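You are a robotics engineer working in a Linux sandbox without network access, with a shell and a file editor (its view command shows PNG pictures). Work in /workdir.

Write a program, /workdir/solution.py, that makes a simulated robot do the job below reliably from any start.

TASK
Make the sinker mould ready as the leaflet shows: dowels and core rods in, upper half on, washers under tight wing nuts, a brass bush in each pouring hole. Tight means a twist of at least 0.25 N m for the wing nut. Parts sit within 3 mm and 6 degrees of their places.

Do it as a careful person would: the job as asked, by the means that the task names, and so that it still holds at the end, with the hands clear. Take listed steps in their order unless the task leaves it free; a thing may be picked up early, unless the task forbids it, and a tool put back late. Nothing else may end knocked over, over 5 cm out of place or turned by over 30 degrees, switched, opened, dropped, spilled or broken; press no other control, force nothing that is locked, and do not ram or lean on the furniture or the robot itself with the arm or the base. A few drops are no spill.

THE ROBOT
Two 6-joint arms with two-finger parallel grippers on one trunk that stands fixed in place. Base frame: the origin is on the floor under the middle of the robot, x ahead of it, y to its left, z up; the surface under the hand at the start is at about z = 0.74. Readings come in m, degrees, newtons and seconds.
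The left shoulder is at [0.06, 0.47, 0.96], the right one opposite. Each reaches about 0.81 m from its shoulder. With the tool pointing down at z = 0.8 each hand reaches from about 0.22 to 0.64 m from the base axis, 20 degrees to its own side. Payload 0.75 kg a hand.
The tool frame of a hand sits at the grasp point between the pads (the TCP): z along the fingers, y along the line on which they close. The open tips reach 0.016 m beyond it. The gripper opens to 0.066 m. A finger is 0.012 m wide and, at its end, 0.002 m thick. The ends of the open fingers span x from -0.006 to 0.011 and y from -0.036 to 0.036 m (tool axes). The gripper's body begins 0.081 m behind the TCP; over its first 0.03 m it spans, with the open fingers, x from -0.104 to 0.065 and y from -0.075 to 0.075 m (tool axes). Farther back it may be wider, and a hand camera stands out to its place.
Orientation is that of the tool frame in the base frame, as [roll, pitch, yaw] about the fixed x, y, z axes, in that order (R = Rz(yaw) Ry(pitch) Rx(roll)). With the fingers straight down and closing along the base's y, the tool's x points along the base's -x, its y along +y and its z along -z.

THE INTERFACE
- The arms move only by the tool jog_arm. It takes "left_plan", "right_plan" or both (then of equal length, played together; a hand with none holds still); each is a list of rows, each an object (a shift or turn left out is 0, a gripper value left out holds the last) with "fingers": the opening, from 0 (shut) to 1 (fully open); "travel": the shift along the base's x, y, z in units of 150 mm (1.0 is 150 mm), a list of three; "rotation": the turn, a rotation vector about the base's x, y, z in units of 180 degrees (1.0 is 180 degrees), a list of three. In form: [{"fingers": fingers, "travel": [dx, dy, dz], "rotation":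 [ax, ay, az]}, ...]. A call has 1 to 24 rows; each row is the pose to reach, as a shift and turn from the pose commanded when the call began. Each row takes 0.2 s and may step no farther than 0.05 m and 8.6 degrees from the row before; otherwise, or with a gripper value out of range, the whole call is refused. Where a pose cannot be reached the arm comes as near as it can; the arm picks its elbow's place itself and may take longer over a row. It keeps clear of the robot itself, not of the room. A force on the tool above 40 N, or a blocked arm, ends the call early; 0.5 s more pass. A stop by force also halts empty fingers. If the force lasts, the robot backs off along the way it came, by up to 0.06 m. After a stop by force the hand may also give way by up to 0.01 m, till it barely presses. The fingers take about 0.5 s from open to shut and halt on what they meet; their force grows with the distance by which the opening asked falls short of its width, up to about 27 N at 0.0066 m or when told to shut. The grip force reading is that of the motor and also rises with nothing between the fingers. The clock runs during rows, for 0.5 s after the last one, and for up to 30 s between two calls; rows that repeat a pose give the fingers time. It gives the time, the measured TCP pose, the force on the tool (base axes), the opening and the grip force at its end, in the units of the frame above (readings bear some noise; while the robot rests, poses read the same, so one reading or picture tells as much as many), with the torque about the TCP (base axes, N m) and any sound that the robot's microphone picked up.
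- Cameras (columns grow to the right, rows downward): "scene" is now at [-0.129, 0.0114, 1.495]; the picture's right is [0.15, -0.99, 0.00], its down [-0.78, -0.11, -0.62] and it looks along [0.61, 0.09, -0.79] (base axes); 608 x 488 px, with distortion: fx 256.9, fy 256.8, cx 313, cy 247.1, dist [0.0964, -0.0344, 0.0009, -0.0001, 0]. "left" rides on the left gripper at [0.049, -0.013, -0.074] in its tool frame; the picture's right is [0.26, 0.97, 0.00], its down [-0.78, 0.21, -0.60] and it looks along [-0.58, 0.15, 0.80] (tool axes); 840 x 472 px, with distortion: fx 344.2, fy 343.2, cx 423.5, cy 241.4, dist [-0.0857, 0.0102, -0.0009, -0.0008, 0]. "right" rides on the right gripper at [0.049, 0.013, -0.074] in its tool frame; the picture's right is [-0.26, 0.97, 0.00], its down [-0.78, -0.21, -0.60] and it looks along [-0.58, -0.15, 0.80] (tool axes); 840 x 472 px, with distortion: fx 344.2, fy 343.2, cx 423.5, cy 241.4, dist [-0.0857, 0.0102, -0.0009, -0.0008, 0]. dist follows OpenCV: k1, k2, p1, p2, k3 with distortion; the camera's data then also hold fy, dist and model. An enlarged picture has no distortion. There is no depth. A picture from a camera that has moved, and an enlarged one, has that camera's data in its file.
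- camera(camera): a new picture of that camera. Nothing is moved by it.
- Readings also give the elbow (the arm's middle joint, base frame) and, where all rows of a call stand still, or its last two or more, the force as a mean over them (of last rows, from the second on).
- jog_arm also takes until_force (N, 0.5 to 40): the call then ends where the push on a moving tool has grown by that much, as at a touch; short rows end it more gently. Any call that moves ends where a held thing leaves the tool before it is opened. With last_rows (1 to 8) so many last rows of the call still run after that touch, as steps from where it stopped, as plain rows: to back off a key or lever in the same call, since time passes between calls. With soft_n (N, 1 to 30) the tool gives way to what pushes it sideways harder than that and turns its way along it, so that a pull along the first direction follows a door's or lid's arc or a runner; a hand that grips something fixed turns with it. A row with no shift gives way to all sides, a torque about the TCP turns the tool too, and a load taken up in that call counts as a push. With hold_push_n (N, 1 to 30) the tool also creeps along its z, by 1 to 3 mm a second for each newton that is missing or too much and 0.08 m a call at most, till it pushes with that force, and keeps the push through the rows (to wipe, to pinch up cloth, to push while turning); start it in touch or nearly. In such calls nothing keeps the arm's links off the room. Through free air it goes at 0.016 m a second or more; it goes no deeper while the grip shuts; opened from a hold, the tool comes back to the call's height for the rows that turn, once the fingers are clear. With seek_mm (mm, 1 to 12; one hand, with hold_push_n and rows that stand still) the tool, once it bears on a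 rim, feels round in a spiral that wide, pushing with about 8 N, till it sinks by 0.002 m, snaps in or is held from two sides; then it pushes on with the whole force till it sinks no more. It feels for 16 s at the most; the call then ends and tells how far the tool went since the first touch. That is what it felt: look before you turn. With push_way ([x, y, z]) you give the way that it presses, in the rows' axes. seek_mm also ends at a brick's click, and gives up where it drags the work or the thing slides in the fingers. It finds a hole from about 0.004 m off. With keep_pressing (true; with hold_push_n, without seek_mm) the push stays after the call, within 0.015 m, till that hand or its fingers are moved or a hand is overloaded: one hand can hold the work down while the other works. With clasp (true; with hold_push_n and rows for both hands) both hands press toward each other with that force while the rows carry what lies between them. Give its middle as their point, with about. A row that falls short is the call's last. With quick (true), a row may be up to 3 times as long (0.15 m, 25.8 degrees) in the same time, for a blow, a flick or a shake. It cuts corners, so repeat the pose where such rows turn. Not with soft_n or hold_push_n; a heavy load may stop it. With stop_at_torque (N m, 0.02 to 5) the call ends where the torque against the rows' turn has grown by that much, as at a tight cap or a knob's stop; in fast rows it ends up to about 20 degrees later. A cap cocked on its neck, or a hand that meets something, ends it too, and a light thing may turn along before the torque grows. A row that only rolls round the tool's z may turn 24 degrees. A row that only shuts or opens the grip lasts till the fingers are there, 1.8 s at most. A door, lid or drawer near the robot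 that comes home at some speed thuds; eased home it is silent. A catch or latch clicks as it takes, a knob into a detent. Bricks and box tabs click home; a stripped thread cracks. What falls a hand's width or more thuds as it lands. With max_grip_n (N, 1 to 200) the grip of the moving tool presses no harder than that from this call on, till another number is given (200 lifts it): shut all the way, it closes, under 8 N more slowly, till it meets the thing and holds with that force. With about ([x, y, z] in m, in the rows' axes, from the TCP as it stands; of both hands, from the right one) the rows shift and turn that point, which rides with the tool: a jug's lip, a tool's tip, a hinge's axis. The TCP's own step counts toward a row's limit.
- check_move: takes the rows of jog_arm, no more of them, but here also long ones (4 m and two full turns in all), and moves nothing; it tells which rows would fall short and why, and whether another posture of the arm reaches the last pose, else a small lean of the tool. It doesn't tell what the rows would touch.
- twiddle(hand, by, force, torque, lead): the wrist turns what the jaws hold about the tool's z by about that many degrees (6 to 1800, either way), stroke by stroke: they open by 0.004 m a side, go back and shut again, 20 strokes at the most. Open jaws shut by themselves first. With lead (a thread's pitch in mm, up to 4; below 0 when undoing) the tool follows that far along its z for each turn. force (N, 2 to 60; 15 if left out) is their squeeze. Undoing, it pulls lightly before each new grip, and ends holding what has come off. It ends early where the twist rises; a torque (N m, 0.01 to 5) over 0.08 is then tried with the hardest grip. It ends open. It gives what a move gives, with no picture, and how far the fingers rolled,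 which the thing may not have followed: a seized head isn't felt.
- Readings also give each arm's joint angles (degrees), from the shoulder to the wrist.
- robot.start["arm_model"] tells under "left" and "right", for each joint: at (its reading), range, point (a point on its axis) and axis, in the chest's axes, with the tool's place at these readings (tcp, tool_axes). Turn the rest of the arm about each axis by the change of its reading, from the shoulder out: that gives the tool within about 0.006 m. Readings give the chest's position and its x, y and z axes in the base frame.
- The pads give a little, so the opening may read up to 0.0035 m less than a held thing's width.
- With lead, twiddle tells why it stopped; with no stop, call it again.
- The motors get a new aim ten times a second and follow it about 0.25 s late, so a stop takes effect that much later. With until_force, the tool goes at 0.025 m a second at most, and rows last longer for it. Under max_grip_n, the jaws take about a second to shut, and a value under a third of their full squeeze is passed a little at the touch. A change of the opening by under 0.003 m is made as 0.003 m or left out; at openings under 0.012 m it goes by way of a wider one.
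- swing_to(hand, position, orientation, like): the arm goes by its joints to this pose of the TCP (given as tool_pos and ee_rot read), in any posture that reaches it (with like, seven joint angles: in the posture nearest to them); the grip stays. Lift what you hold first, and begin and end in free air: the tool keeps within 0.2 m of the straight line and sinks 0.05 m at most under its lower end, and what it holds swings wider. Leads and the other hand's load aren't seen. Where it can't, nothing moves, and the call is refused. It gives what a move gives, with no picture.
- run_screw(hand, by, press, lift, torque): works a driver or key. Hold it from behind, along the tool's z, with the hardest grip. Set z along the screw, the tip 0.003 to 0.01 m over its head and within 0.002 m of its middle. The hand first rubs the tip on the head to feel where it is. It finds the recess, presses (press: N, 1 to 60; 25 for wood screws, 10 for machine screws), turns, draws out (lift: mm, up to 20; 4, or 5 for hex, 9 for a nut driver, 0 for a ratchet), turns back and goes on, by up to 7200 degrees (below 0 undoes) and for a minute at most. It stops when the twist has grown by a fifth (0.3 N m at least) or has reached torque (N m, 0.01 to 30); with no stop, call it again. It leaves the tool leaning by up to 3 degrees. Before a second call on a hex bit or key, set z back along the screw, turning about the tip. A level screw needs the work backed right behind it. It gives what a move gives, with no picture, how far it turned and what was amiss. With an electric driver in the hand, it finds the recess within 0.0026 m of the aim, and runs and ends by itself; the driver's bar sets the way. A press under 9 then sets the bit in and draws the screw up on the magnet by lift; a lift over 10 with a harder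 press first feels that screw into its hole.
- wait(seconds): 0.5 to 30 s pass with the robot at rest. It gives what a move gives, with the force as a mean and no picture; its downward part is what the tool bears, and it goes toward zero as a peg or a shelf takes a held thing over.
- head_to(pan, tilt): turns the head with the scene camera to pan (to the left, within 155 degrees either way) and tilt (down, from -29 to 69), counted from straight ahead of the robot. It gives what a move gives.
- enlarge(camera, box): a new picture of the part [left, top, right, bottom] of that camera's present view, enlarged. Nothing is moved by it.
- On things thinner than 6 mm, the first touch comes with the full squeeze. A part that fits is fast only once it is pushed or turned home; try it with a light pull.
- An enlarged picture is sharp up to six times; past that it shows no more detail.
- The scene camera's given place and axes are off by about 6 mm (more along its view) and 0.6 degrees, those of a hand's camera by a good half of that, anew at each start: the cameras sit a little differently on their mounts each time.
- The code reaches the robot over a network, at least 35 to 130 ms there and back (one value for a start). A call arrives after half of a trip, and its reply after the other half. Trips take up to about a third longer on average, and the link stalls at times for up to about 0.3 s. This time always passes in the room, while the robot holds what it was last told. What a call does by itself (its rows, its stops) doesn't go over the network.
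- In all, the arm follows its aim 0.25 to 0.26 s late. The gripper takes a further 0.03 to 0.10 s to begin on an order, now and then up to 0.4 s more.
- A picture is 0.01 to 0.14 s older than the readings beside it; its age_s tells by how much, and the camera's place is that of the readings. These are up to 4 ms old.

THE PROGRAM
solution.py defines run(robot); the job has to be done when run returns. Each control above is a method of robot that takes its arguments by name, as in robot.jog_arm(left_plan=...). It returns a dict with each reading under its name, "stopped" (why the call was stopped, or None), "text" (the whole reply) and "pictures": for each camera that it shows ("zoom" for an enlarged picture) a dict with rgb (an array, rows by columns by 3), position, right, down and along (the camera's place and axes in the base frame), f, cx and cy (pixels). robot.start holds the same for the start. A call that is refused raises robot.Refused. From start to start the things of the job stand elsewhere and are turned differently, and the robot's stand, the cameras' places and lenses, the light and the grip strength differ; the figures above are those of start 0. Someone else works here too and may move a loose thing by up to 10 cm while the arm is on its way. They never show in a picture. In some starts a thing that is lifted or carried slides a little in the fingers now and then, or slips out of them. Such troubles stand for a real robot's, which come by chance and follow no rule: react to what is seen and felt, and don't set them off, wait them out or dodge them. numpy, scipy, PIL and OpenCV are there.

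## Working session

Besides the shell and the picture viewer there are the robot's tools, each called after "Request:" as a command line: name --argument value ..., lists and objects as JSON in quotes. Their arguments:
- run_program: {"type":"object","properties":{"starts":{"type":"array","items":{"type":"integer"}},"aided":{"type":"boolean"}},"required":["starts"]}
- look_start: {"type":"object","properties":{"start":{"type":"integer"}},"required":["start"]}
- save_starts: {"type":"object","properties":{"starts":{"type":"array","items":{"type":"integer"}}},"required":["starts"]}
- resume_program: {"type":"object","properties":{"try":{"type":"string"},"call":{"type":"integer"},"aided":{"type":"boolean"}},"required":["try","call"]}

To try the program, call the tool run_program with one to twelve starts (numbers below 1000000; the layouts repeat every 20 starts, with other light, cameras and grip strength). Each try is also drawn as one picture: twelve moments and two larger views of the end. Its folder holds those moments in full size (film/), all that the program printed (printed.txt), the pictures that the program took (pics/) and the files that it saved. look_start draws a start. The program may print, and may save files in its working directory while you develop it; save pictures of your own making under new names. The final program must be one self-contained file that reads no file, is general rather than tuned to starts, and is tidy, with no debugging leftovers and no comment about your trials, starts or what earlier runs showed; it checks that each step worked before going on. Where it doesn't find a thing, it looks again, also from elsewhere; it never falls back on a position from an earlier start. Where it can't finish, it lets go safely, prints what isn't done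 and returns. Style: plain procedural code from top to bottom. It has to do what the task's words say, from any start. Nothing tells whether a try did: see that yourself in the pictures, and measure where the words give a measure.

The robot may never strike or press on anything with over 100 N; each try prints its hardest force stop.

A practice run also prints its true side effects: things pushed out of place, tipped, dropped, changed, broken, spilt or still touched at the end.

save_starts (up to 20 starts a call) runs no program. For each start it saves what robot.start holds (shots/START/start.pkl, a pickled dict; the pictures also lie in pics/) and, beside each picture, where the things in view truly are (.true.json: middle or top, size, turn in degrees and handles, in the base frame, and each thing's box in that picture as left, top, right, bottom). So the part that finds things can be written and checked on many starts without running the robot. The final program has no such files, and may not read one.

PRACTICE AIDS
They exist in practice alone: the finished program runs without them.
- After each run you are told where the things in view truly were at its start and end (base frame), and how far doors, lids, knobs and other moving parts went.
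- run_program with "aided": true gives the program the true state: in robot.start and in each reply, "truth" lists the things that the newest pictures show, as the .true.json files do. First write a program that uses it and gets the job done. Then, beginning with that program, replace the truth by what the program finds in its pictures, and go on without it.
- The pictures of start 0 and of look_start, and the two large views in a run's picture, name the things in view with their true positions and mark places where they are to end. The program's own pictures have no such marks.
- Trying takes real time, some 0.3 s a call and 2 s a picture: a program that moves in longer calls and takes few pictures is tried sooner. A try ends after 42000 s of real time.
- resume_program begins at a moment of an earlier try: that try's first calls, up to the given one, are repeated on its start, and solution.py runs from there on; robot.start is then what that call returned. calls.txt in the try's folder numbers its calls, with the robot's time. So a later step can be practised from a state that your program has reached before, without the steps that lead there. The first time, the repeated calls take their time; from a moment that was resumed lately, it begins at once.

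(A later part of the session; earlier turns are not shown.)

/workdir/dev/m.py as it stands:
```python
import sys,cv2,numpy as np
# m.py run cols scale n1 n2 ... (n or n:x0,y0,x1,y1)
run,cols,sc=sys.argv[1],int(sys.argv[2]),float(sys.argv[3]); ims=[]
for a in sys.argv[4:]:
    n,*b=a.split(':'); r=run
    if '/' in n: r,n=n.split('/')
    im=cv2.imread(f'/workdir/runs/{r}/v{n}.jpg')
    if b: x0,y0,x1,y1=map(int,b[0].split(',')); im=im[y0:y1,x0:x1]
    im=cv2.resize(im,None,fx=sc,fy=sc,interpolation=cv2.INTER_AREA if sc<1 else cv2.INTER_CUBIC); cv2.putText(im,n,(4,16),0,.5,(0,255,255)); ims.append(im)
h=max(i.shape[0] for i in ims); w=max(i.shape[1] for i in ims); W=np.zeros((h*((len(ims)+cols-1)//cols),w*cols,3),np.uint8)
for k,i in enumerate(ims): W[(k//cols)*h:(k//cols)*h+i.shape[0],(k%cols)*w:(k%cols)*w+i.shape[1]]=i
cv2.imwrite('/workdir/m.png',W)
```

```bash
cd /workdir; grep -n "dowel\|!!" runs/047_start260/out.txt | awk -F'[][]' '{n=$2+0} n>=198||/!!/' | cut -d: -f2- | grep -v "discover .* \['dowel#4'\]" | cut -c1-140 | head -44; python3 dev/m.py 047_start260 2 0.6 41 43 182 184
```

```text
!! the dowel is not where it was
[202] !inspect dowel#4 False [269.1, 127.3, 764.5] None 
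[204]   see dowel  0.62 w38 [-0.5, 0.9, -0.8, -1.9, -0.0, -0.0] err[-3.5, 178.9, -0.8] tilt 2/0
[204] SEATED dowel#4 [0.9, 0.5, -0.8] 1.9
[374]   see dowel  0.68 w44 [0.5, 0.1, 2.6, -2.1, -3.2, 0.0] err[5.8, 0.5, 2.7] tilt 4/0
[374] SEATED dowel#3 [0.1, -0.5, 2.6] 3.8
[374]   see dowel  NOT SEEN [0.0, 0.0, 0.0, 0.0, 0.0, 0.0] err[-3.2, 178.2, -0.0] tilt 0/0
[376]   see dowel  NOT SEEN [0.0, 0.0, 0.0, 0.0, 0.0, 0.0] err[-3.1, 178.1, -0.0] tilt 0/0
[378]   see dowel  NOT SEEN [0.0, 0.0, 0.0, 0.0, 0.0, 0.0] err[-3.1, 178.0, -0.0] tilt 0/0
!! a dowel has left its seat
[396] discover left [('dowel#4', [327.1, 252.4, 759.2])]
[396] !inspect dowel#4 False [268.1, 126.9, 769.3] [59.0, 125.5, -10.1] err[53.1, 302.4, -12.8] tilt 22/0
[400] !inspect dowel#4 False [327.1, 252.4, 759.2] None 
[402]   see dowel  NOT SEEN [0.0, 0.0, 0.0, 0.0, 0.0, 0.0] err[-3.0, 178.0, -0.0] tilt 0/0
[407] discover right [('dowel#4', [433.4, -145.5, 744.1])]
[407] !inspect dowel#4 False [343.0, -57.8, 759.7] [90.4, -87.7, -15.6] err[159.4, -95.5, -27.9] tilt 94/0
[411] !inspect dowel#4 False [433.4, -145.5, 744.1] None 
[415] discover right [('dowel#4', [408.9, -145.4, 745.2])]
[415] !inspect dowel#4 False [288.0, -60.4, 782.0] [120.9, -85.0, -36.8] err[134.9, -95.4, -26.8] tilt 86/0
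[419] !inspect dowel#4 False [408.9, -145.4, 745.2] None 
[424] !inspect dowel#4 False [339.9, 7.2, 775.0] None 
[428] discover left [('dowel#4', [381.2, -145.1, 747.4])]
[428] !inspect dowel#4 False [284.9, 4.6, 782.0] [96.2, -149.6, -34.6] err[107.2, -95.1, -24.6] tilt 91/0
[433] !inspect dowel#4 False [381.2, -145.1, 747.4] None 
[439] discover left [('dowel#4', [351.9, -143.5, 747.4])]
[439] !inspect dowel#4 False [336.6, 77.1, 775.0] [15.3, -220.6, -27.6] err[77.9, -93.5, -24.6] tilt 90/0
[445] !inspect dowel#4 False [351.9, -143.5, 747.4] None 
[450] !inspect dowel#4 False [281.6, 74.5, 782.0] None 
[454] !inspect dowel#4 False [333.5, 142.0, 759.7] None 
[458] !inspect dowel#4 False [278.6, 139.4, 782.0] None 
[461] discover right [('dowel#4', [324.0, -313.3, 746.2])]
[465] !inspect dowel#4 False [324.0, -313.3, 746.2] None 
[478] discover left [('dowel#4', [323.6, 310.6, 758.3])]
[482] inspect dowel#4 True [323.6, 310.6, 758.3] [8.1, 8.5, -0.8] err[57.8, 369.1, -14.5] tilt 12/0
[482] PICK dowel#4 [331.8, 319.1, 757.5] up [-0.16, -0.14, 0.98] left grip 37 cost 0.5/0.4
[484]   see dowel  NOT SEEN [0.0, 0.0, 0.0, 0.0, 0.0, 0.0] err[57.7, 369.1, -14.4] tilt 12/0
[484]   raised dowel#4 [0.8, 1.3, 3.4] err[57.5, 367.3, -16.7] tilt 13/0
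[486]   see dowel  NOT SEEN [0.0, 0.0, 0.0, 0.0, 0.0, 0.0] err[57.5, 367.3, -16.7] tilt 13/0
!! the dowel is not where it was
[500] discover scene [('dowel#4', [417.0, -290.1, 757.8])]
[504] !inspect dowel#4 False [417.0, -290.1, 757.8] None 
[510] !inspect dowel#4 False [331.5, 317.3, 750.0] None 
[512]   see dowel  NOT SEEN [0.0, 0.0, 0.0, 0.0, 0.0, 0.0] err[-2.9, 178.0, 0.0] tilt 0/0
[517] discover right [('dowel#4', [422.5, -145.6, 747.5])]
```

View /workdir/m.png

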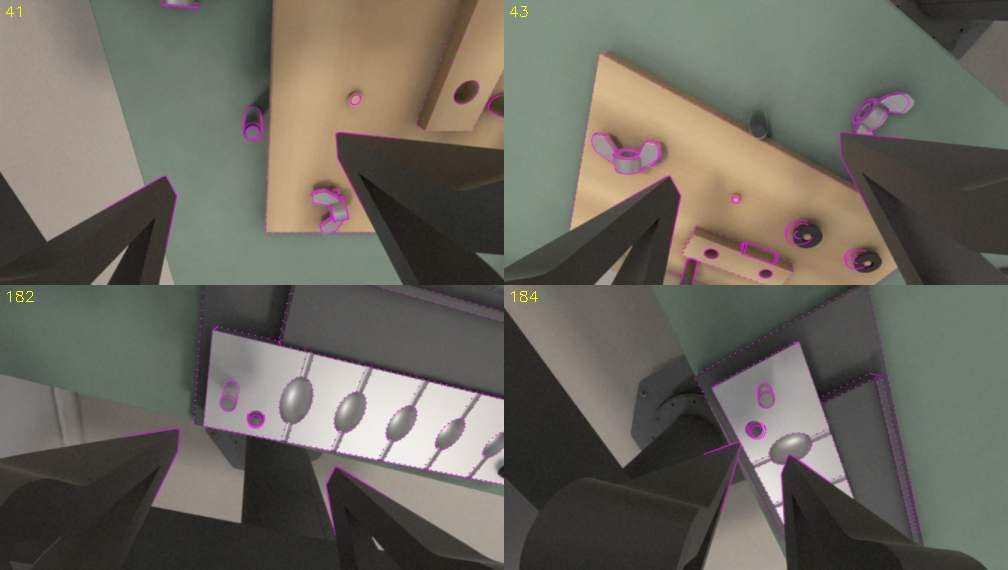

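```bash
cd /workdir && wc -l src/*.py && ls runs | tail -30
```

```text
   167 src/p1_geom.py
   100 src/p2_forms.py
   121 src/p3_arm.py
   368 src/p4_see.py
   445 src/p5_find.py
   457 src/p6_plan.py
   172 src/p7_move.py
   540 src/p8_handle.py
   360 src/p9_job.py
  2730 total
045_start234
045_start235
045_start237
045_start238
045_start239
046_start241
046_start242
046_start243
046_start244
046_start245
046_start246
046_start248
046_start251
046_start252
046_start253
046_start256
046_start271
047_start260
047_start261
047_start263
047_start267
047_start269
047_start270
047_start274
047_start275
047_start277
047_start278
047_start279
047_start291
048_start277
```

```bash
cd /workdir && cat src/p9_job.py
```

```text
# ---------------------------------------------------------------- knowing where everything is

GOOD_AGREEMENT = 0.75


def new_job(robot):
    job = Record(robot=robot, arms={}, things=[], front=0.22, clutter=np.full(MAP_SIZE, TABLE, np.float32),
                 dice=np.random.default_rng(0), strokes=0, vain=[], drawn_to=np.zeros(3))
    for kind in FITTINGS[:3] + tuple(kind for kind, count in PARTS.items() for _ in range(count)):
        first = FIRST_THING + 6 * len(job.things)
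        job.things.append(Record(kind=kind, slot=slice(first, first + 6), T=None, hand=None, seat=None, stud=None,
                                 tries=0, misses=0))
    job.base = job.things[0]
    for hand in HANDS:
        read = read_pose(robot.start, hand)
        job.arms[hand] = Record(read=read, mount=inverse(read) @ camera_pose(robot.start["pictures"][hand]),
                                aim=joints_for(hand, read)[0], held=None, load=0, asked=FULL_OPENING, astray=True, parked=False)
    forget(job)
    note_readings(job, robot.start)
    return job


def forget(job):
    """Goes back to what is known without any picture, but for the rough places of the large things."""
    job.error, job.P = np.zeros(FIRST_THING), np.zeros((job.things[-1].slot.stop,) * 2)
    job.green, job.hints, job.mistakes, job.calibrated = {}, [], [], False
    job.P[SCENE, SCENE] = doubt(6, 0.55)
    for hand in HANDS:
        job.P[ZEROS[hand], ZEROS[hand]] = np.diag(np.array([0.8, 0.4, 0.4, 2.6, 2.6, 2.6]) * DEG) ** 2
        job.P[STAND[hand], STAND[hand]] = doubt(np.array([9, 3, 2]), np.array([0.3, 0.4, 0.05]))
        job.P[LOCAL[hand], LOCAL[hand]] = LOCAL_DOUBT
        job.P[MOUNT[hand], MOUNT[hand]] = doubt(np.array([3, 3.2, 4.5]), 0.3)
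    for thing in job.things:
        thing.sure = thing.surveyed = False
        if thing.T is not None and thing.kind in LARGE:
            shake(job, thing, 5, 1)
        else:
            thing.T = None
    carry_along(job)


def survey(job):
    """With the hands out of the way, checks each thing's place in the scene camera's view and looks for the missing."""
    for hand in HANDS:
        park(job, hand)
    job.scene = None
    view = job.scene = scene_view(job)
    for thing in known(job, *LARGE):
        if not follow_up(job, view, thing, (1, 0.4), (5, 2.5)):
            lose(job, thing)
    for thing in loose(job):
        found = thing.stud is None and sight(job, view, thing)
        if found and not found.good:
            lose(job, thing)
    job.front = front_edge(job, view)
    discover(job, view)
    chart_clutter(job, view)
    for thing in known(job):
        thing.surveyed = True


def study_fingers(job, views):
    """Learns where a hand's camera sits from its dark fingers, which stand out best in the brightest of its views."""
    brightest = {name: np.max([getattr(view, name) for view in views], 0) for name in ("smooth", "level")}
    view = Record(**{**vars(views[-1]), **brightest})
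    for finger in fingers_of(job, view.camera):
        sight(job, view, finger)


def study_all(job, views):
    """Learns from a hand's first views, trying other orders of them if they don't come to agree."""
    def memory():
        return job.error.copy(), job.P.copy(), [thing.T for thing in job.things]

    def recall(error, P, places):
        job.error, job.P = error.copy(), P.copy()
        for thing, T in zip(job.things, places):
            thing.T = T

    before, outcomes = memory(), []
    order = sorted(views, key=lambda view: -sum(weight ** 0.5 for _, weight in large_in(job, view)))
    for first in range(len(views)):
        recall(*before)
        fits = [found for view in order[first:] + order[:first] for found in study(job, view, rough=True)]
        large_in(job, views[-1])
        outcomes.append((sum(found.weight * found.support for found in fits) / sum([found.weight for found in fits], 1), memory()))
        if outcomes[-1][0] > GOOD_AGREEMENT:
            break
    recall(*max(outcomes, key=lambda outcome: outcome[0])[1])


def calibrate(job):
    """Shows each hand's camera the bench from several sides, which tells how the arm differs from its readings."""
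    for hand, side in zip(HANDS, (1, -1)):
        arm, views, mounts = job.arms[hand], [], []
        for x, y, yaw, lean in ((0.36, 0.13, -140, 0), (0.4, 0.1, -70, -20), (0.42, 0.3, -20, -30),
                                (0.42, 0.35, 50, 15), (0.4, 0.2, 100, 0)):
            travel(job, hand, pose([x, side * y, TABLE + 0.16]) @ spin(2, side * yaw * DEG) @ spin(1, lean * DEG) @ DOWN)
            views.append(hand_view(job, hand))
            mounts.append(gap(inverse(arm.read) @ views[-1].read, arm.mount))
        arm.mount = nudge(arm.mount, np.mean(mounts, 0))
        study_fingers(job, views)
        study_all(job, views)
    job.calibrated = True
    chart_clutter(job, job.scene)


def view_from_above(job, point, distance=0.075, anew=False):
    """Takes a hand over a point and gives its view, if one gets there."""
    hand, T = pose_over(job, point, distance, FULL_OPENING, anew)
    if hand is None:
        return None
    travel(job, hand, T, FULL_OPENING)
    return look(job, hand)


def inspect(job, thing):
    """Takes a close look at a part, from two sides if need be; one that is not there counts as missing."""
    for anew in (False, True):
        view = view_from_above(job, thing.T[:3, 3], anew=anew)
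        if view and (follow_up(job, view, thing, (1, 1), (5, 4)) if thing.kind == "upper" else
                     thing.kind == "nut" and is_on_stud(job, view, thing) or identify(job, view, thing)):
            thing.sure = True
            break
    else:
        job.mistakes.append((thing.kind, thing.T[:3, 3]))
        thing.T, thing.surveyed = None, False
    if view:
        discover(job, view)


def inspect_all(job):
    """Inspects each part that has not had a close look since it moved, and the places where missing ones last were."""
    last = SHOULDER["right"]
    for _ in range(50):
        things = [thing for thing in loose(job) if not thing.sure and thing.stud is None]
        if things:
            thing = min(things, key=lambda thing: np.linalg.norm(thing.T[:3, 3] - last))
            last = thing.T[:3, 3]
            inspect(job, thing)
        elif job.hints:
            kind, T = job.hints.pop()
            T[2, 3] = floor_under(job, lambda _: T[:3, 3]) + 0.01
            taken = any(np.linalg.norm((thing.T - T)[:2, 3]) < 0.01 for thing in loose(job, kind))
            if kind in PARTS and missing(job, kind) and not taken:
                believe(job, missing(job, kind)[0], T, doubt(5, 5))


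def search_bench(job, kind):
    """Goes over the bench with the hands' cameras until nothing of a kind is missing."""
    job.mistakes = []
    for x, way in ((job.front + 0.08, 1), (job.front + 0.22, -1)):
        for y in np.arange(-0.52, 0.53, 0.13) * way:
            view = missing(job, kind) and view_from_above(job, np.array([x, y, TABLE + 0.02]), 0.11, anew=True)
            if view:
                discover(job, view)
                inspect_all(job)


def take_stock(job):
    survey(job)
    if not job.calibrated:
        calibrate(job)
    for thing in job.things[:3]:
        if thing.T is None:
            search_bench(job, thing.kind)
    if job.base.T is None:
        raise Trouble("the mould is not found")
    inspect_all(job)


# ---------------------------------------------------------------- the job

# How often a part is picked up, the base is drawn, and a trouble may follow another with no part seated between them.
MOST_TRIES, MOST_STROKES, MOST_IDLE = 14, 20, 12


def move_part(job, things, seats, barred=0):
    """Takes one of some parts a step toward one of the seats, or to a parking place; tells whether any has a grip."""
    kind = things[0].kind
    route = plan_route(job, kind, [job.base.T @ seat for seat in seats], barred)
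    move = min((best_move(job, thing, route) for thing in things), key=lambda move: move.cost - 20 * lies_on_mould(job, move.thing))
    if move.cost == np.inf:
        return False
    thing, hand = move.thing, pick_up(job, move, route)
    index, turned = best_place(job, hand, route)
    if index >= len(seats):
        set_down(job, hand, route, index, turned)
    elif kind == "nut":
        start_nut(job, hand, seats[index])
    else:
        insert(job, hand, seats[index] @ turned)
        believe_on_base(job, thing, seats[index] @ turned, SEAT_PLAY[kind])
        let_go(job, hand)
        for _ in range(3):
            if kind == "upper" and sticks(job, thing):
                press_down(job, thing)
        if not note_seat(job, thing, seats):
            raise Trouble(f"the {kind} does not sit right")
    return True


def make_room(job, things):
    """Helps with parts that can't be taken to a free seat: frees another seat, or takes a neighbour or a part aside."""
    def distance(other):
        return min(np.linalg.norm((other.T - thing.T)[:2, 3]) for thing in things) - FORMS[other.kind].radius

    kind = things[0].kind
    seats = free_seats(job, kind)
    for other in known(job, kind) if kind in ("dowel", "rod", "bush") else ():
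        seat = other.seat
        if seat is not None and other.tries < MOST_TRIES:
            other.seat = None
            route = plan_route(job, kind, [job.base.T @ seat])
            if any(best_move(job, thing, route).cost < np.inf for thing in things) and move_part(job, [other], seats):
                return
            other.seat = seat
    barred = sum(np.linalg.norm(MAP_POINTS - thing.T[:2, 3], axis=-1) < 0.08 for thing in things).astype(np.float32)
    for other in sorted((other for other in loose(job) if other not in things), key=distance):
        if distance(other) < 0.015 and other.stud is None and move_part(job, [other], [], barred):
            return
    push_aside(job, min(things, key=lambda thing: thing.tries))


def search_seats(job, kind):
    """Looks whether a part that is missing is in a seat after all."""
    for seat in free_seats(job, kind):
        for thing in missing(job, kind)[:1]:
            view = view_from_above(job, (job.base.T @ seat)[:3, 3], anew=True)
            believe_on_base(job, thing, seat, SEAT_PLAY[kind])
            if view and (is_on_stud(job, view, thing) if kind == "nut" else follow_up(job, view, thing, (0.3, 1), (1, 3))):
                thing.sure = True
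            else:
                thing.T = None


def search_mould(job, kind):
    """Looks for a missing part all over the mould."""
    for x, y in product((-0.1, -0.035, 0.035, 0.1), (-0.03, 0.025)):
        if not loose(job, kind):
            job.hints.append((kind, job.base.T @ pose([x, y, 0])))
            inspect_all(job)


def fit_kind(job, kind):
    """Takes all parts of a kind to their seats."""
    while free_seats(job, kind):
        inspect_all(job)
        for search_there in (search_seats, search_mould, search_bench):
            if not loose(job, kind):
                search_there(job, kind)
        if kind != "nut" and any(note_seat(job, thing, free_seats(job, kind)) for thing in loose(job, kind)):
            continue
        things = [thing for thing in loose(job, kind) if thing.tries < MOST_TRIES]
        started = [thing for thing in things if thing.stud is not None]
        if not things:
            raise Trouble(f"no {kind} is to be had")
        if started:
            run_down(job, started[0])
        elif not move_part(job, things, free_seats(job, kind)):
            make_room(job, things)


def bring_mould_near(job):
    """Draws the base to where the hands can work on it, after taking the parts on its way aside."""
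    before = job.strokes
    while job.strokes < MOST_STROKES and np.linalg.norm(job.base.T[:3, 3] - job.drawn_to) > 0.02:
        strokes = plan_drags(job)
        if not strokes:
            job.drawn_to = job.base.T[:3, 3]
            break
        swept = swept_cells(strokes)
        in_way = [thing for thing in loose(job) if swept.ravel()[cells_of(apply(thing.T, FORMS[thing.kind].point))].any()]
        if not any(move_part(job, [thing], [], cv2.dilate(swept, disc(10))) for thing in in_way if not thing.tries):
            job.strokes += 1
            drag(job, strokes[0])
        inspect_all(job)
    if job.strokes > before:
        take_stock(job)


def check_seated(job, kind):
    """Looks whether the seated parts of a kind still sit right; one that does not is loose again."""
    view = None
    for thing in sorted(known(job, kind), key=lambda thing: thing.seat[0, 3]):
        seat = min(SEATS[kind], key=lambda seat: np.linalg.norm(gap(seat, thing.seat)[:3]))
        local = seat @ spin(2, yaw_of(inverse(seat) @ thing.seat))
        for tries in range(view is None, 3):
            view = view_from_above(job, (job.base.T @ seat)[:3, 3], anew=tries > 1) if tries else view
            believe_on_base(job, thing, local, SEAT_PLAY[kind])
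            thing.sure = not view or bool(follow_up(job, view, thing, (0.3, 1), (3, 10)))
            if note_seat(job, thing, [seat]):
                break
        else:
            thing.sure = False
            raise Trouble(f"a {kind} has left its seat")


def free_hand(job, hand, tries):
    """After a trouble, lifts a hand clear and has it put down what it still holds, less fussily with each try."""
    arm = job.arms[hand]
    if arm.held and not is_gripping(arm):
        lose(job, arm.held)
        arm.held, arm.load = None, 0
    if not arm.held and is_gripping(arm):
        set_jaws(job, hand, arm.opening + 6 * MM)
    arm.astray |= not arm.parked
    regain(job, hand)
    if arm.held:
        find_held(job, hand, look(job, hand))
        if tries > 3:
            lay_down(job, hand)
        else:
            route = plan_route(job, arm.held.kind, [], tilts=[pose(R=place_of(job, arm.held)[:3, :3])] if tries % 2 else None)
            set_down(job, hand, route, *best_place(job, hand, route))


def do_job(job):
    take_stock(job)
    bring_mould_near(job)
    for kind in PARTS:
        if kind == "upper" and any(not lies_on_mould(job, upper) for upper in loose(job, kind)):
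            check_seated(job, "dowel")
            check_seated(job, "rod")
        fit_kind(job, kind)
    check_seated(job, "bush")


def clear_hands(job):
    for tries in range(7):
        try:
            for hand in HANDS:
                free_hand(job, hand, tries)
            for hand in HANDS:
                park(job, hand)
            return
        except (Trouble, job.robot.Refused) as trouble:
            print(trouble)


def run(robot):
    job = new_job(robot)
    robot.head_to(pan=0, tilt=52)
    most_left, idle = np.inf, 0
    while idle < MOST_IDLE:
        try:
            do_job(job)
            break
        except (Trouble, robot.Refused) as trouble:
            print(trouble)
        left = sum(len(free_seats(job, kind)) for kind in PARTS)
        most_left, idle = min(left, most_left), 0 if left < most_left else idle + 1
        clear_hands(job)
        if idle % 4 == 3 and not any(arm.held for arm in job.arms.values()):
            forget(job)
    clear_hands(job)
    undone = [f"{len(free_seats(job, kind))} {kind}" for kind in PARTS if free_seats(job, kind)]
    print("Not in place: " + ", ".join(undone) if undone else "The mould is ready.")
```

```bash
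cd /workdir && cat src/p4_see.py
```

```text
# ---------------------------------------------------------------- edges in pictures

def camera_pose(picture):
    axes = Rotation.from_matrix(np.c_[picture["right"], picture["down"], picture["along"]]).as_matrix()
    return pose(picture["position"], axes)


def contrast(slope, level):
    """How strong a change of colour is; a change of brightness alone, as at a shadow, counts less."""
    change = slope / (level + 20)
    bright = change.mean(-1, keepdims=True)
    return np.sqrt(bright[..., 0] ** 2 + 4 * ((change - bright) ** 2).sum(-1))


def make_view(picture, camera):
    """An enlarged picture, which has no distortion, made ready for fitting."""
    image = picture["rgb"].astype(np.float32)
    view = Record(camera=camera, read=camera_pose(picture), f=picture["f"], edges=None, colours=None, screens=[],
                  centre=np.array([picture["cx"], picture["cy"]]), size=np.array(image.shape[1::-1]),
                  smooth=cv2.GaussianBlur(image, (0, 0), 0.9), level=cv2.GaussianBlur(image, (0, 0), 5))
    few = view.smooth[::4]
    view.grain = 2 * np.median(contrast((few[:, 2:] - few[:, :-2]) / 2, view.level[::4, 1:-1]))
    return view


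def project(view, points):
    """The pixels and depths of points."""
    local = apply(inverse(view.T), points)
    depth = local[..., 2:]
    return local[..., :2] / np.maximum(depth, 0.005) * view.f + view.centre, depth[..., 0]


def within(view, pixels, border):
    return (pixels > border).all(-1) & (pixels < view.size - 1 - border).all(-1)


def pixel_slopes(view, points, origin):
    """How the pixels of points change with a nudge of their body about origin."""
    x, y, z = apply(inverse(view.T), points).T
    shift = np.stack([np.c_[1 / z, 0 * z, -x / z ** 2], np.c_[0 * z, 1 / z, -y / z ** 2]], 1) * view.f @ view.T[:3, :3].T
    return np.concatenate([shift, np.cross((points - origin)[:, None], shift)], 2)


def hidden_by(form, T, points, eye, margin):
    """Which points a form at T, grown by margin, hides from the eye."""
    back = inverse(T)
    points, eye = apply(back, points), apply(back, eye)
    rays = eye - points
    ways = unit(rays)

    def passing(middle, radius):
        to = middle - eye
        return np.flatnonzero(to @ to - (ways @ to) ** 2 < (radius + 2 * abs(margin)) ** 2)

    hidden = np.zeros(len(points), bool)
    for solid in form.solids if len(passing(form.middle, form.radius)) else ():
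        near = passing(solid["middle"], solid["radius"])
        room = solid["offsets"] + margin - points[near] @ solid["normals"].T
        speed = rays[near] @ solid["normals"].T
        t = room / np.where(np.abs(speed) < 1e-9, 1e-9, speed)
        hidden[near] |= np.where(speed <= -1e-9, t, 0).max(1, initial=0) < np.where(speed > -1e-9, t, 1).min(1, initial=1)
    return hidden


def in_sight(view, points, blockers):
    pixels, depth = project(view, points)
    keep = (depth > 0.015) & within(view, pixels, 4)
    for form, T, margin in blockers:
        if keep.any():
            keep[keep] = ~hidden_by(form, T, points[keep], view.T[:3, 3], margin)
    return keep


def outline(view, form, T, blockers):
    """The edge points of a form that a view shows: their trust, places, pixels and normals in the picture."""
    way = unit(apply(inverse(T), view.T[:3, 3]) - form.point)
    a, b = (form.n1 * way).sum(1), (form.n2 * way).sum(1)
    index = np.flatnonzero((a * b < 0) | (form.sharp & (np.maximum(a, b) > 0.12)))
    index = index[in_sight(view, apply(T, form.point[index]), [(form, T, -0.2 * MM)] + blockers)]
    n1, n2, (a, b) = form.n1[index], form.n2[index], np.where(a * b < 0, np.abs([a, b]), 1)[:, index, None]
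    points = apply(T, form.point[index] + form.rounding[index, None] * (unit(b * n1 + a * n2) - n1 - n2))
    pixels = project(view, points)[0]
    along = project(view, points + 0.1 * MM * form.tangent[index] @ T[:3, :3].T)[0] - pixels
    return form.trust[index], points, pixels, unit(along[:, ::-1] * [1, -1])


def sample(image, pixels):
    pixels = pixels.astype(np.float32)
    return cv2.remap(image, pixels[..., 0], pixels[..., 1], cv2.INTER_LINEAR, borderMode=cv2.BORDER_REPLICATE)


def nearest_edges(view, pixels, normals, blur):
    """For each pixel, how far along its normal the picture has an edge within about blur, and how surely (0 to 1)."""
    reach = int(3 * blur + 1)
    line = pixels[:, None] + np.arange(-reach - 2, reach + 3)[None, :, None] * normals[:, None]
    side = 1.5 * normals[:, None, ::-1] * [1, -1]
    colour = sum(sample(view.smooth, line + k * side) for k in (-1, 0, 1)) / 3
    strength = contrast((colour[:, 2:] - colour[:, :-2]) / 2, sample(view.level, pixels[:, None]))
    left, here, right = strength[:, :-2], strength[:, 1:-1], strength[:, 2:]
    peak = (here > left) & (here >= right)
    offset = np.arange(-reach, reach + 1) + 0.5 * (left - right) / np.minimum(left - 2 * here + right, -1e-9) * peak
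    above = np.maximum(here - view.grain, 0)
    weight = peak * above / (above + 0.03) * np.exp(-offset ** 2 / (2 * blur ** 2))
    total = weight.sum(1)
    return (weight * offset).sum(1) / (total + 1e-9), total / (total + 0.15)


def edge_maps(view, blur):
    """For eight directions of the normal, how near each pixel of the halved picture is to such an edge."""
    if view.edges is None:
        small, level = cv2.pyrDown(view.smooth), cv2.pyrDown(view.level)
        du, dv = cv2.Sobel(small, -1, 1, 0) / 8, cv2.Sobel(small, -1, 0, 1) / 8
        s = np.dstack([contrast(np.cos(a) * du + np.sin(a) * dv, level) for a in np.float32(np.arange(8) * np.pi / 8)])
        s -= s.mean(-1, keepdims=True) + 0.5 * view.grain
        np.maximum(s, 0, out=s)
        view.edges = {0: (s / (s + 0.015)).astype(np.float16)}
    level = max(1, int(round(2 * np.log2(blur))))
    if level not in view.edges:
        halves = (view.edges[0][..., k:k + 4].astype(np.float32) for k in (0, 4))
        view.edges[level] = np.dstack([cv2.GaussianBlur(half, (0, 0), 2 ** (level / 2 - 1)).astype(np.float16) for half in halves])
    return view.edges[level]


def edge_score(maps, pixels, normals, trust):
    way = np.round(np.arctan2(normals[..., 1], normals[..., 0]) / (np.pi / 8)).astype(int) % 8
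    at = np.clip(np.round(pixels / 2).astype(int), 0, np.array(maps.shape[1::-1]) - 1)
    return maps[at[..., 1], at[..., 0], way] @ trust / trust.sum()


def search(view, trust, pixels, normals, slopes, spread):
    """The nudge, drawn from the covariance spread, that lays an outline best on the picture's edges."""
    dice = np.random.default_rng(0)
    pick = dice.permutation(len(pixels))[:300]
    trust, pixels, normals = trust[pick], pixels[pick].astype(np.float32), normals[pick]
    root = np.linalg.cholesky(spread + 1e-14 * np.eye(6))
    moves = (slopes[pick] @ root).astype(np.float32)
    scale = np.sqrt((moves ** 2).sum((1, 2)).mean())
    count = int(np.clip(80 * scale, 500, 3000))
    tries, width = dice.normal(size=(count, 6)) * dice.uniform(0.2, 1.3, (count, 1)), 1.0
    while True:
        moved = pixels + np.tensordot(tries.astype(np.float32), moves, (1, 2))
        score = edge_score(edge_maps(view, max(1.5, 0.25 * width * scale)), moved, normals, trust)
        best = tries[np.argsort(-score * (1 - 0.004 * (tries ** 2).sum(1)))[:count // 100 + 10]]
        if width * scale < 2.5:
            return root @ best[0]
        width *= 0.6
        tries = np.vstack([best, np.repeat(best, 30, 0) + 0.5 * width * dice.normal(size=(30 * len(best), 6))])


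def fit(view, form, T, spread, blockers, d=None):
    """Lays a form, believed at T with the covariance spread, on a view, beginning at the nudge d if one is given.

    Gives the nudge, what the edges tell of it as an information matrix and vector, the share of the outline
    that lies on edges and the outline's weight; or None where too little of the form is in sight.
    """
    trust, points, pixels, normals = outline(view, form, T if d is None else nudge(T, d), blockers)
    if trust.sum() < 10:
        return None
    if d is None:
        slopes = pixel_slopes(view, points, T[:3, 3])
        across = np.einsum("ni,nij->nj", normals, slopes)
        vague = np.sqrt(((across @ spread) * across).sum(1).mean()) > 1.8
        d = search(view, trust, pixels, normals, slopes, spread) if vague else np.zeros(6)
    for blur in (2.6, 2, 1.5, 1.2, 1.2):
        placed = nudge(T, d)
        trust, points, pixels, normals = outline(view, form, placed, blockers)
        if trust.sum() < 8:
            return None
        offset, sure = nearest_edges(view, pixels, normals, blur)
        across = np.einsum("ni,nij->nj", normals, pixel_slopes(view, points, placed[:3, 3]))
        weighed = across.T * trust * sure / (2 * blur ** 2)
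        H = weighed @ across
        g = weighed @ offset + H @ d
        d = spread @ np.linalg.solve(np.eye(6) + H @ spread, g)
    return Record(d=d, H=H, g=g, support=trust @ sure / trust.sum(), weight=trust.sum(), T=nudge(T, d))


# ---------------------------------------------------------------- the filter

def place_of(job, thing):
    """A thing's pose on the bench; one that is held is kept in the axes of its tool."""
    return tool_of(job, thing.hand) @ thing.T if thing.hand else thing.T


def believe(job, thing, T, spread, hand=None, sway=None):
    """Enters a thing at T, in doubt by spread and by the errors sway @ state of what it was placed by."""
    thing.T, thing.hand, thing.seat = T, hand, None
    job.P[thing.slot] = job.P[:, thing.slot] = 0
    job.P[thing.slot, thing.slot] = spread
    if sway is not None:
        job.P[thing.slot] += sway @ job.P
        job.P[:, thing.slot] += job.P @ sway.T


def believe_on_base(job, thing, local, spread):
    """Enters a part at a pose and with a doubt that are given in the axes of the base."""
    T, axes, sway = job.base.T @ local, both(job.base.T[:3, :3]), np.zeros((6, len(job.P)))
    sway[:, job.base.slot] = lever(job.base.T[:3, 3], T[:3, 3])
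    believe(job, thing, T, axes @ spread @ axes.T, sway=sway)


def lose(job, thing):
    """Counts a thing as missing, with a hint where to look for it first."""
    job.hints.append((thing.kind, place_of(job, thing)))
    thing.T, thing.hand, thing.sure, thing.surveyed = None, None, False, False
    carry_along(job)


def carry_along(job):
    """Keeps what is seated or on a stud with the base; a seated upper half is a piece of the mould's own model."""
    for thing in job.things:
        if thing.seat is not None:
            thing.T = None if job.base.T is None or thing.kind == "upper" else job.base.T @ thing.seat
        elif thing.stud is not None and (thing.T is None or job.base.T is None):
            thing.T = None if job.base.T is None else raised(job.base.T @ thing.stud, 4 * MM)


def shake(job, thing, shift, angle):
    """Allows for a thing having moved by some millimetres and degrees; what is heavy stays flat on the bench."""
    flat = np.array([1, 1, 0, 0, 0, 1]) if thing.kind in FITTINGS else 1
    job.P[thing.slot, thing.slot] += doubt(shift, angle) * flat


def known(job, *kinds):
    return [thing for thing in job.things if thing.T is not None and (not kinds or thing.kind in kinds)]


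def loose(job, *kinds):
    """The parts that lie somewhere but in a seat or in a hand."""
    return [thing for thing in known(job, *kinds or PARTS) if thing.seat is None and not thing.hand]


def missing(job, *kinds):
    return [thing for thing in job.things if thing.T is None and thing.seat is None and (not kinds or thing.kind in kinds)]


def free_seats(job, kind):
    taken = [thing.seat for thing in job.things if thing.kind == kind and thing.seat is not None]
    return [seat for seat in SEATS[kind] if all(np.linalg.norm(gap(seat, other)[:3]) > 0.01 for other in taken)]


def fingers_of(job, hand):
    half = job.arms[hand].opening / 2
    return [Record(kind=kind, T=pose(side * half * EY), hand=hand, slot=None)
            for kind, side in (("finger -", -1), ("finger +", 1))]


def aim_view(job, view):
    """Sets a view's pose to where its camera truly is."""
    if view.camera == "scene":
        view.T = nudge(view.read, job.error[SCENE])
    else:
        view.T = tool_of(job, view.camera) @ nudge(job.arms[view.camera].mount, job.error[MOUNT[view.camera]])


def relative_sway(job, view, thing):
    """How errors of the state nudge a thing against the camera of a view."""
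    point = place_of(job, thing)[:3, 3]
    M = tool_sway(job, thing.hand, point) if thing.hand else np.zeros((6, len(job.P)))
    if thing.slot:
        M[:, thing.slot] = both(tool_of(job, thing.hand)[:3, :3]) if thing.hand else np.eye(6)
    if view.camera == "scene":
        M[:, SCENE] = -lever(view.T[:3, 3], point)
    else:
        M -= tool_sway(job, view.camera, point)
        M[:, MOUNT[view.camera]] = -lever(view.T[:3, 3], point) @ both(tool_of(job, view.camera)[:3, :3])
    if thing.kind in ROUND:
        axis = place_of(job, thing)[:3, 2]
        M[3:] -= np.outer(axis, axis @ M[3:])
    return M


def learn(job, M, spread, H, g):
    """Takes in information (H, g) about the nudge M @ state, whose covariance before it was spread."""
    gain = job.P @ M.T @ np.linalg.inv(np.eye(6) + H @ spread)
    change = gain @ g
    job.P -= gain @ H @ M @ job.P
    job.P = (job.P + job.P.T) / 2
    job.error += change[:FIRST_THING]
    for thing in known(job):
        thing.T = nudge(thing.T, change[thing.slot])
    carry_along(job)


def blockers_for(job, view, thing):
    fingers = fingers_of(job, view.camera) if view.camera in HANDS else []
    others = [other for other in known(job) + fingers if other is not thing and (other.slot or other.kind != thing.kind)]
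    return view.screens + [(FORMS[other.kind], place_of(job, other), (-0.2 if other.kind in LARGE else 0.7) * MM)
                           for other in others]


def model_doubt(view, thing, T):
    """What a wire model's own faults and a blurred outline leave open, however many edges agree."""
    radius = FORMS[thing.kind].radius
    ray = T[:3, 3] - view.T[:3, 3]
    spread = doubt(0.12, 0.15 / (radius / MM) / DEG)
    spread[:3, :3] += np.outer(ray, ray) * ((1.5 if thing.kind == "nut" else 0.22) * MM / radius) ** 2
    return spread


def sight(job, view, thing, d=None, least=None):
    """Fits a thing in a view, and learns from it if the fit has the least support asked or else is borne out."""
    aim_view(job, view)
    T, M = place_of(job, thing), relative_sway(job, view, thing)
    spread = M @ job.P @ M.T + model_doubt(view, thing, T)
    blockers = blockers_for(job, view, thing)
    found = fit(view, FORMS[thing.kind], T, spread, blockers, d)
    if found:
        found.good = found.support > least if least else borne_out(job, view, thing, found, blockers)
        found.good &= not wrong_way_up(job, view, thing, found.T)
        if found.good:
            learn(job, M, spread, found.H, found.g)
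    return found


def rough_shift(job, view, anchor):
    """The nudge of the anchor by which all that is well known falls on the edges of a badly aimed view."""
    aim_view(job, view)
    sure = [thing for thing in known(job) if not thing.hand]
    lines = [outline(view, FORMS[thing.kind], thing.T, blockers_for(job, view, thing)) for thing in sure]
    trust, points, pixels, normals = (np.concatenate(column) for column in zip(*lines))
    M = relative_sway(job, view, anchor)
    return search(view, trust, pixels, normals, pixel_slopes(view, points, anchor.T[:3, 3]), M @ job.P @ M.T)


def hand_view(job, hand):
    return make_view(job.robot.enlarge(camera=hand, box=[120, 0, 720, 337])["pictures"]["zoom"], hand)


def large_in(job, view, besides=None):
    """The large things in a hand's view with the weights of their outlines, the weightiest first."""
    note_posture(job, view.camera, view.read @ inverse(job.arms[view.camera].mount))
    aim_view(job, view)
    things = [thing for thing in known(job, *LARGE) if not thing.hand and thing is not besides]
    weights = [outline(view, FORMS[thing.kind], thing.T, [])[0].sum() for thing in things]
    return [(things[i], weights[i]) for i in np.argsort(weights)[::-1] if weights[i] > 30]


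def study(job, view, besides=None, rough=False):
    """Learns from the fingers and the large things in a hand's view, and gives the fits of the latter."""
    things = large_in(job, view, besides)
    if job.arms[view.camera].held is None:
        for finger in fingers_of(job, view.camera):
            sight(job, view, finger)
    fits = [sight(job, view, thing, rough_shift(job, view, thing) if rough and not rank else None)
            for rank, (thing, _) in enumerate(things)]
    return [found for found in fits if found]


def look(job, hand, besides=None):
    view = hand_view(job, hand)
    study(job, view, besides)
    return view


def follow_up(job, view, thing, slight, great):
    """Finds a thing again that may have moved slightly or, if that fits better, more (millimetres and degrees)."""
    shake(job, thing, *slight)
    near, before = sight(job, view, thing, least=0.7), job.P.copy()
    if near and near.good:
        return near
    shake(job, thing, *great)
    found = sight(job, view, thing, least=1)
    if near and (not found or near.support > found.support):
        job.P, found = before, near
    found = found and sight(job, view, thing, found.d)
    return found if found and found.good else None
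```

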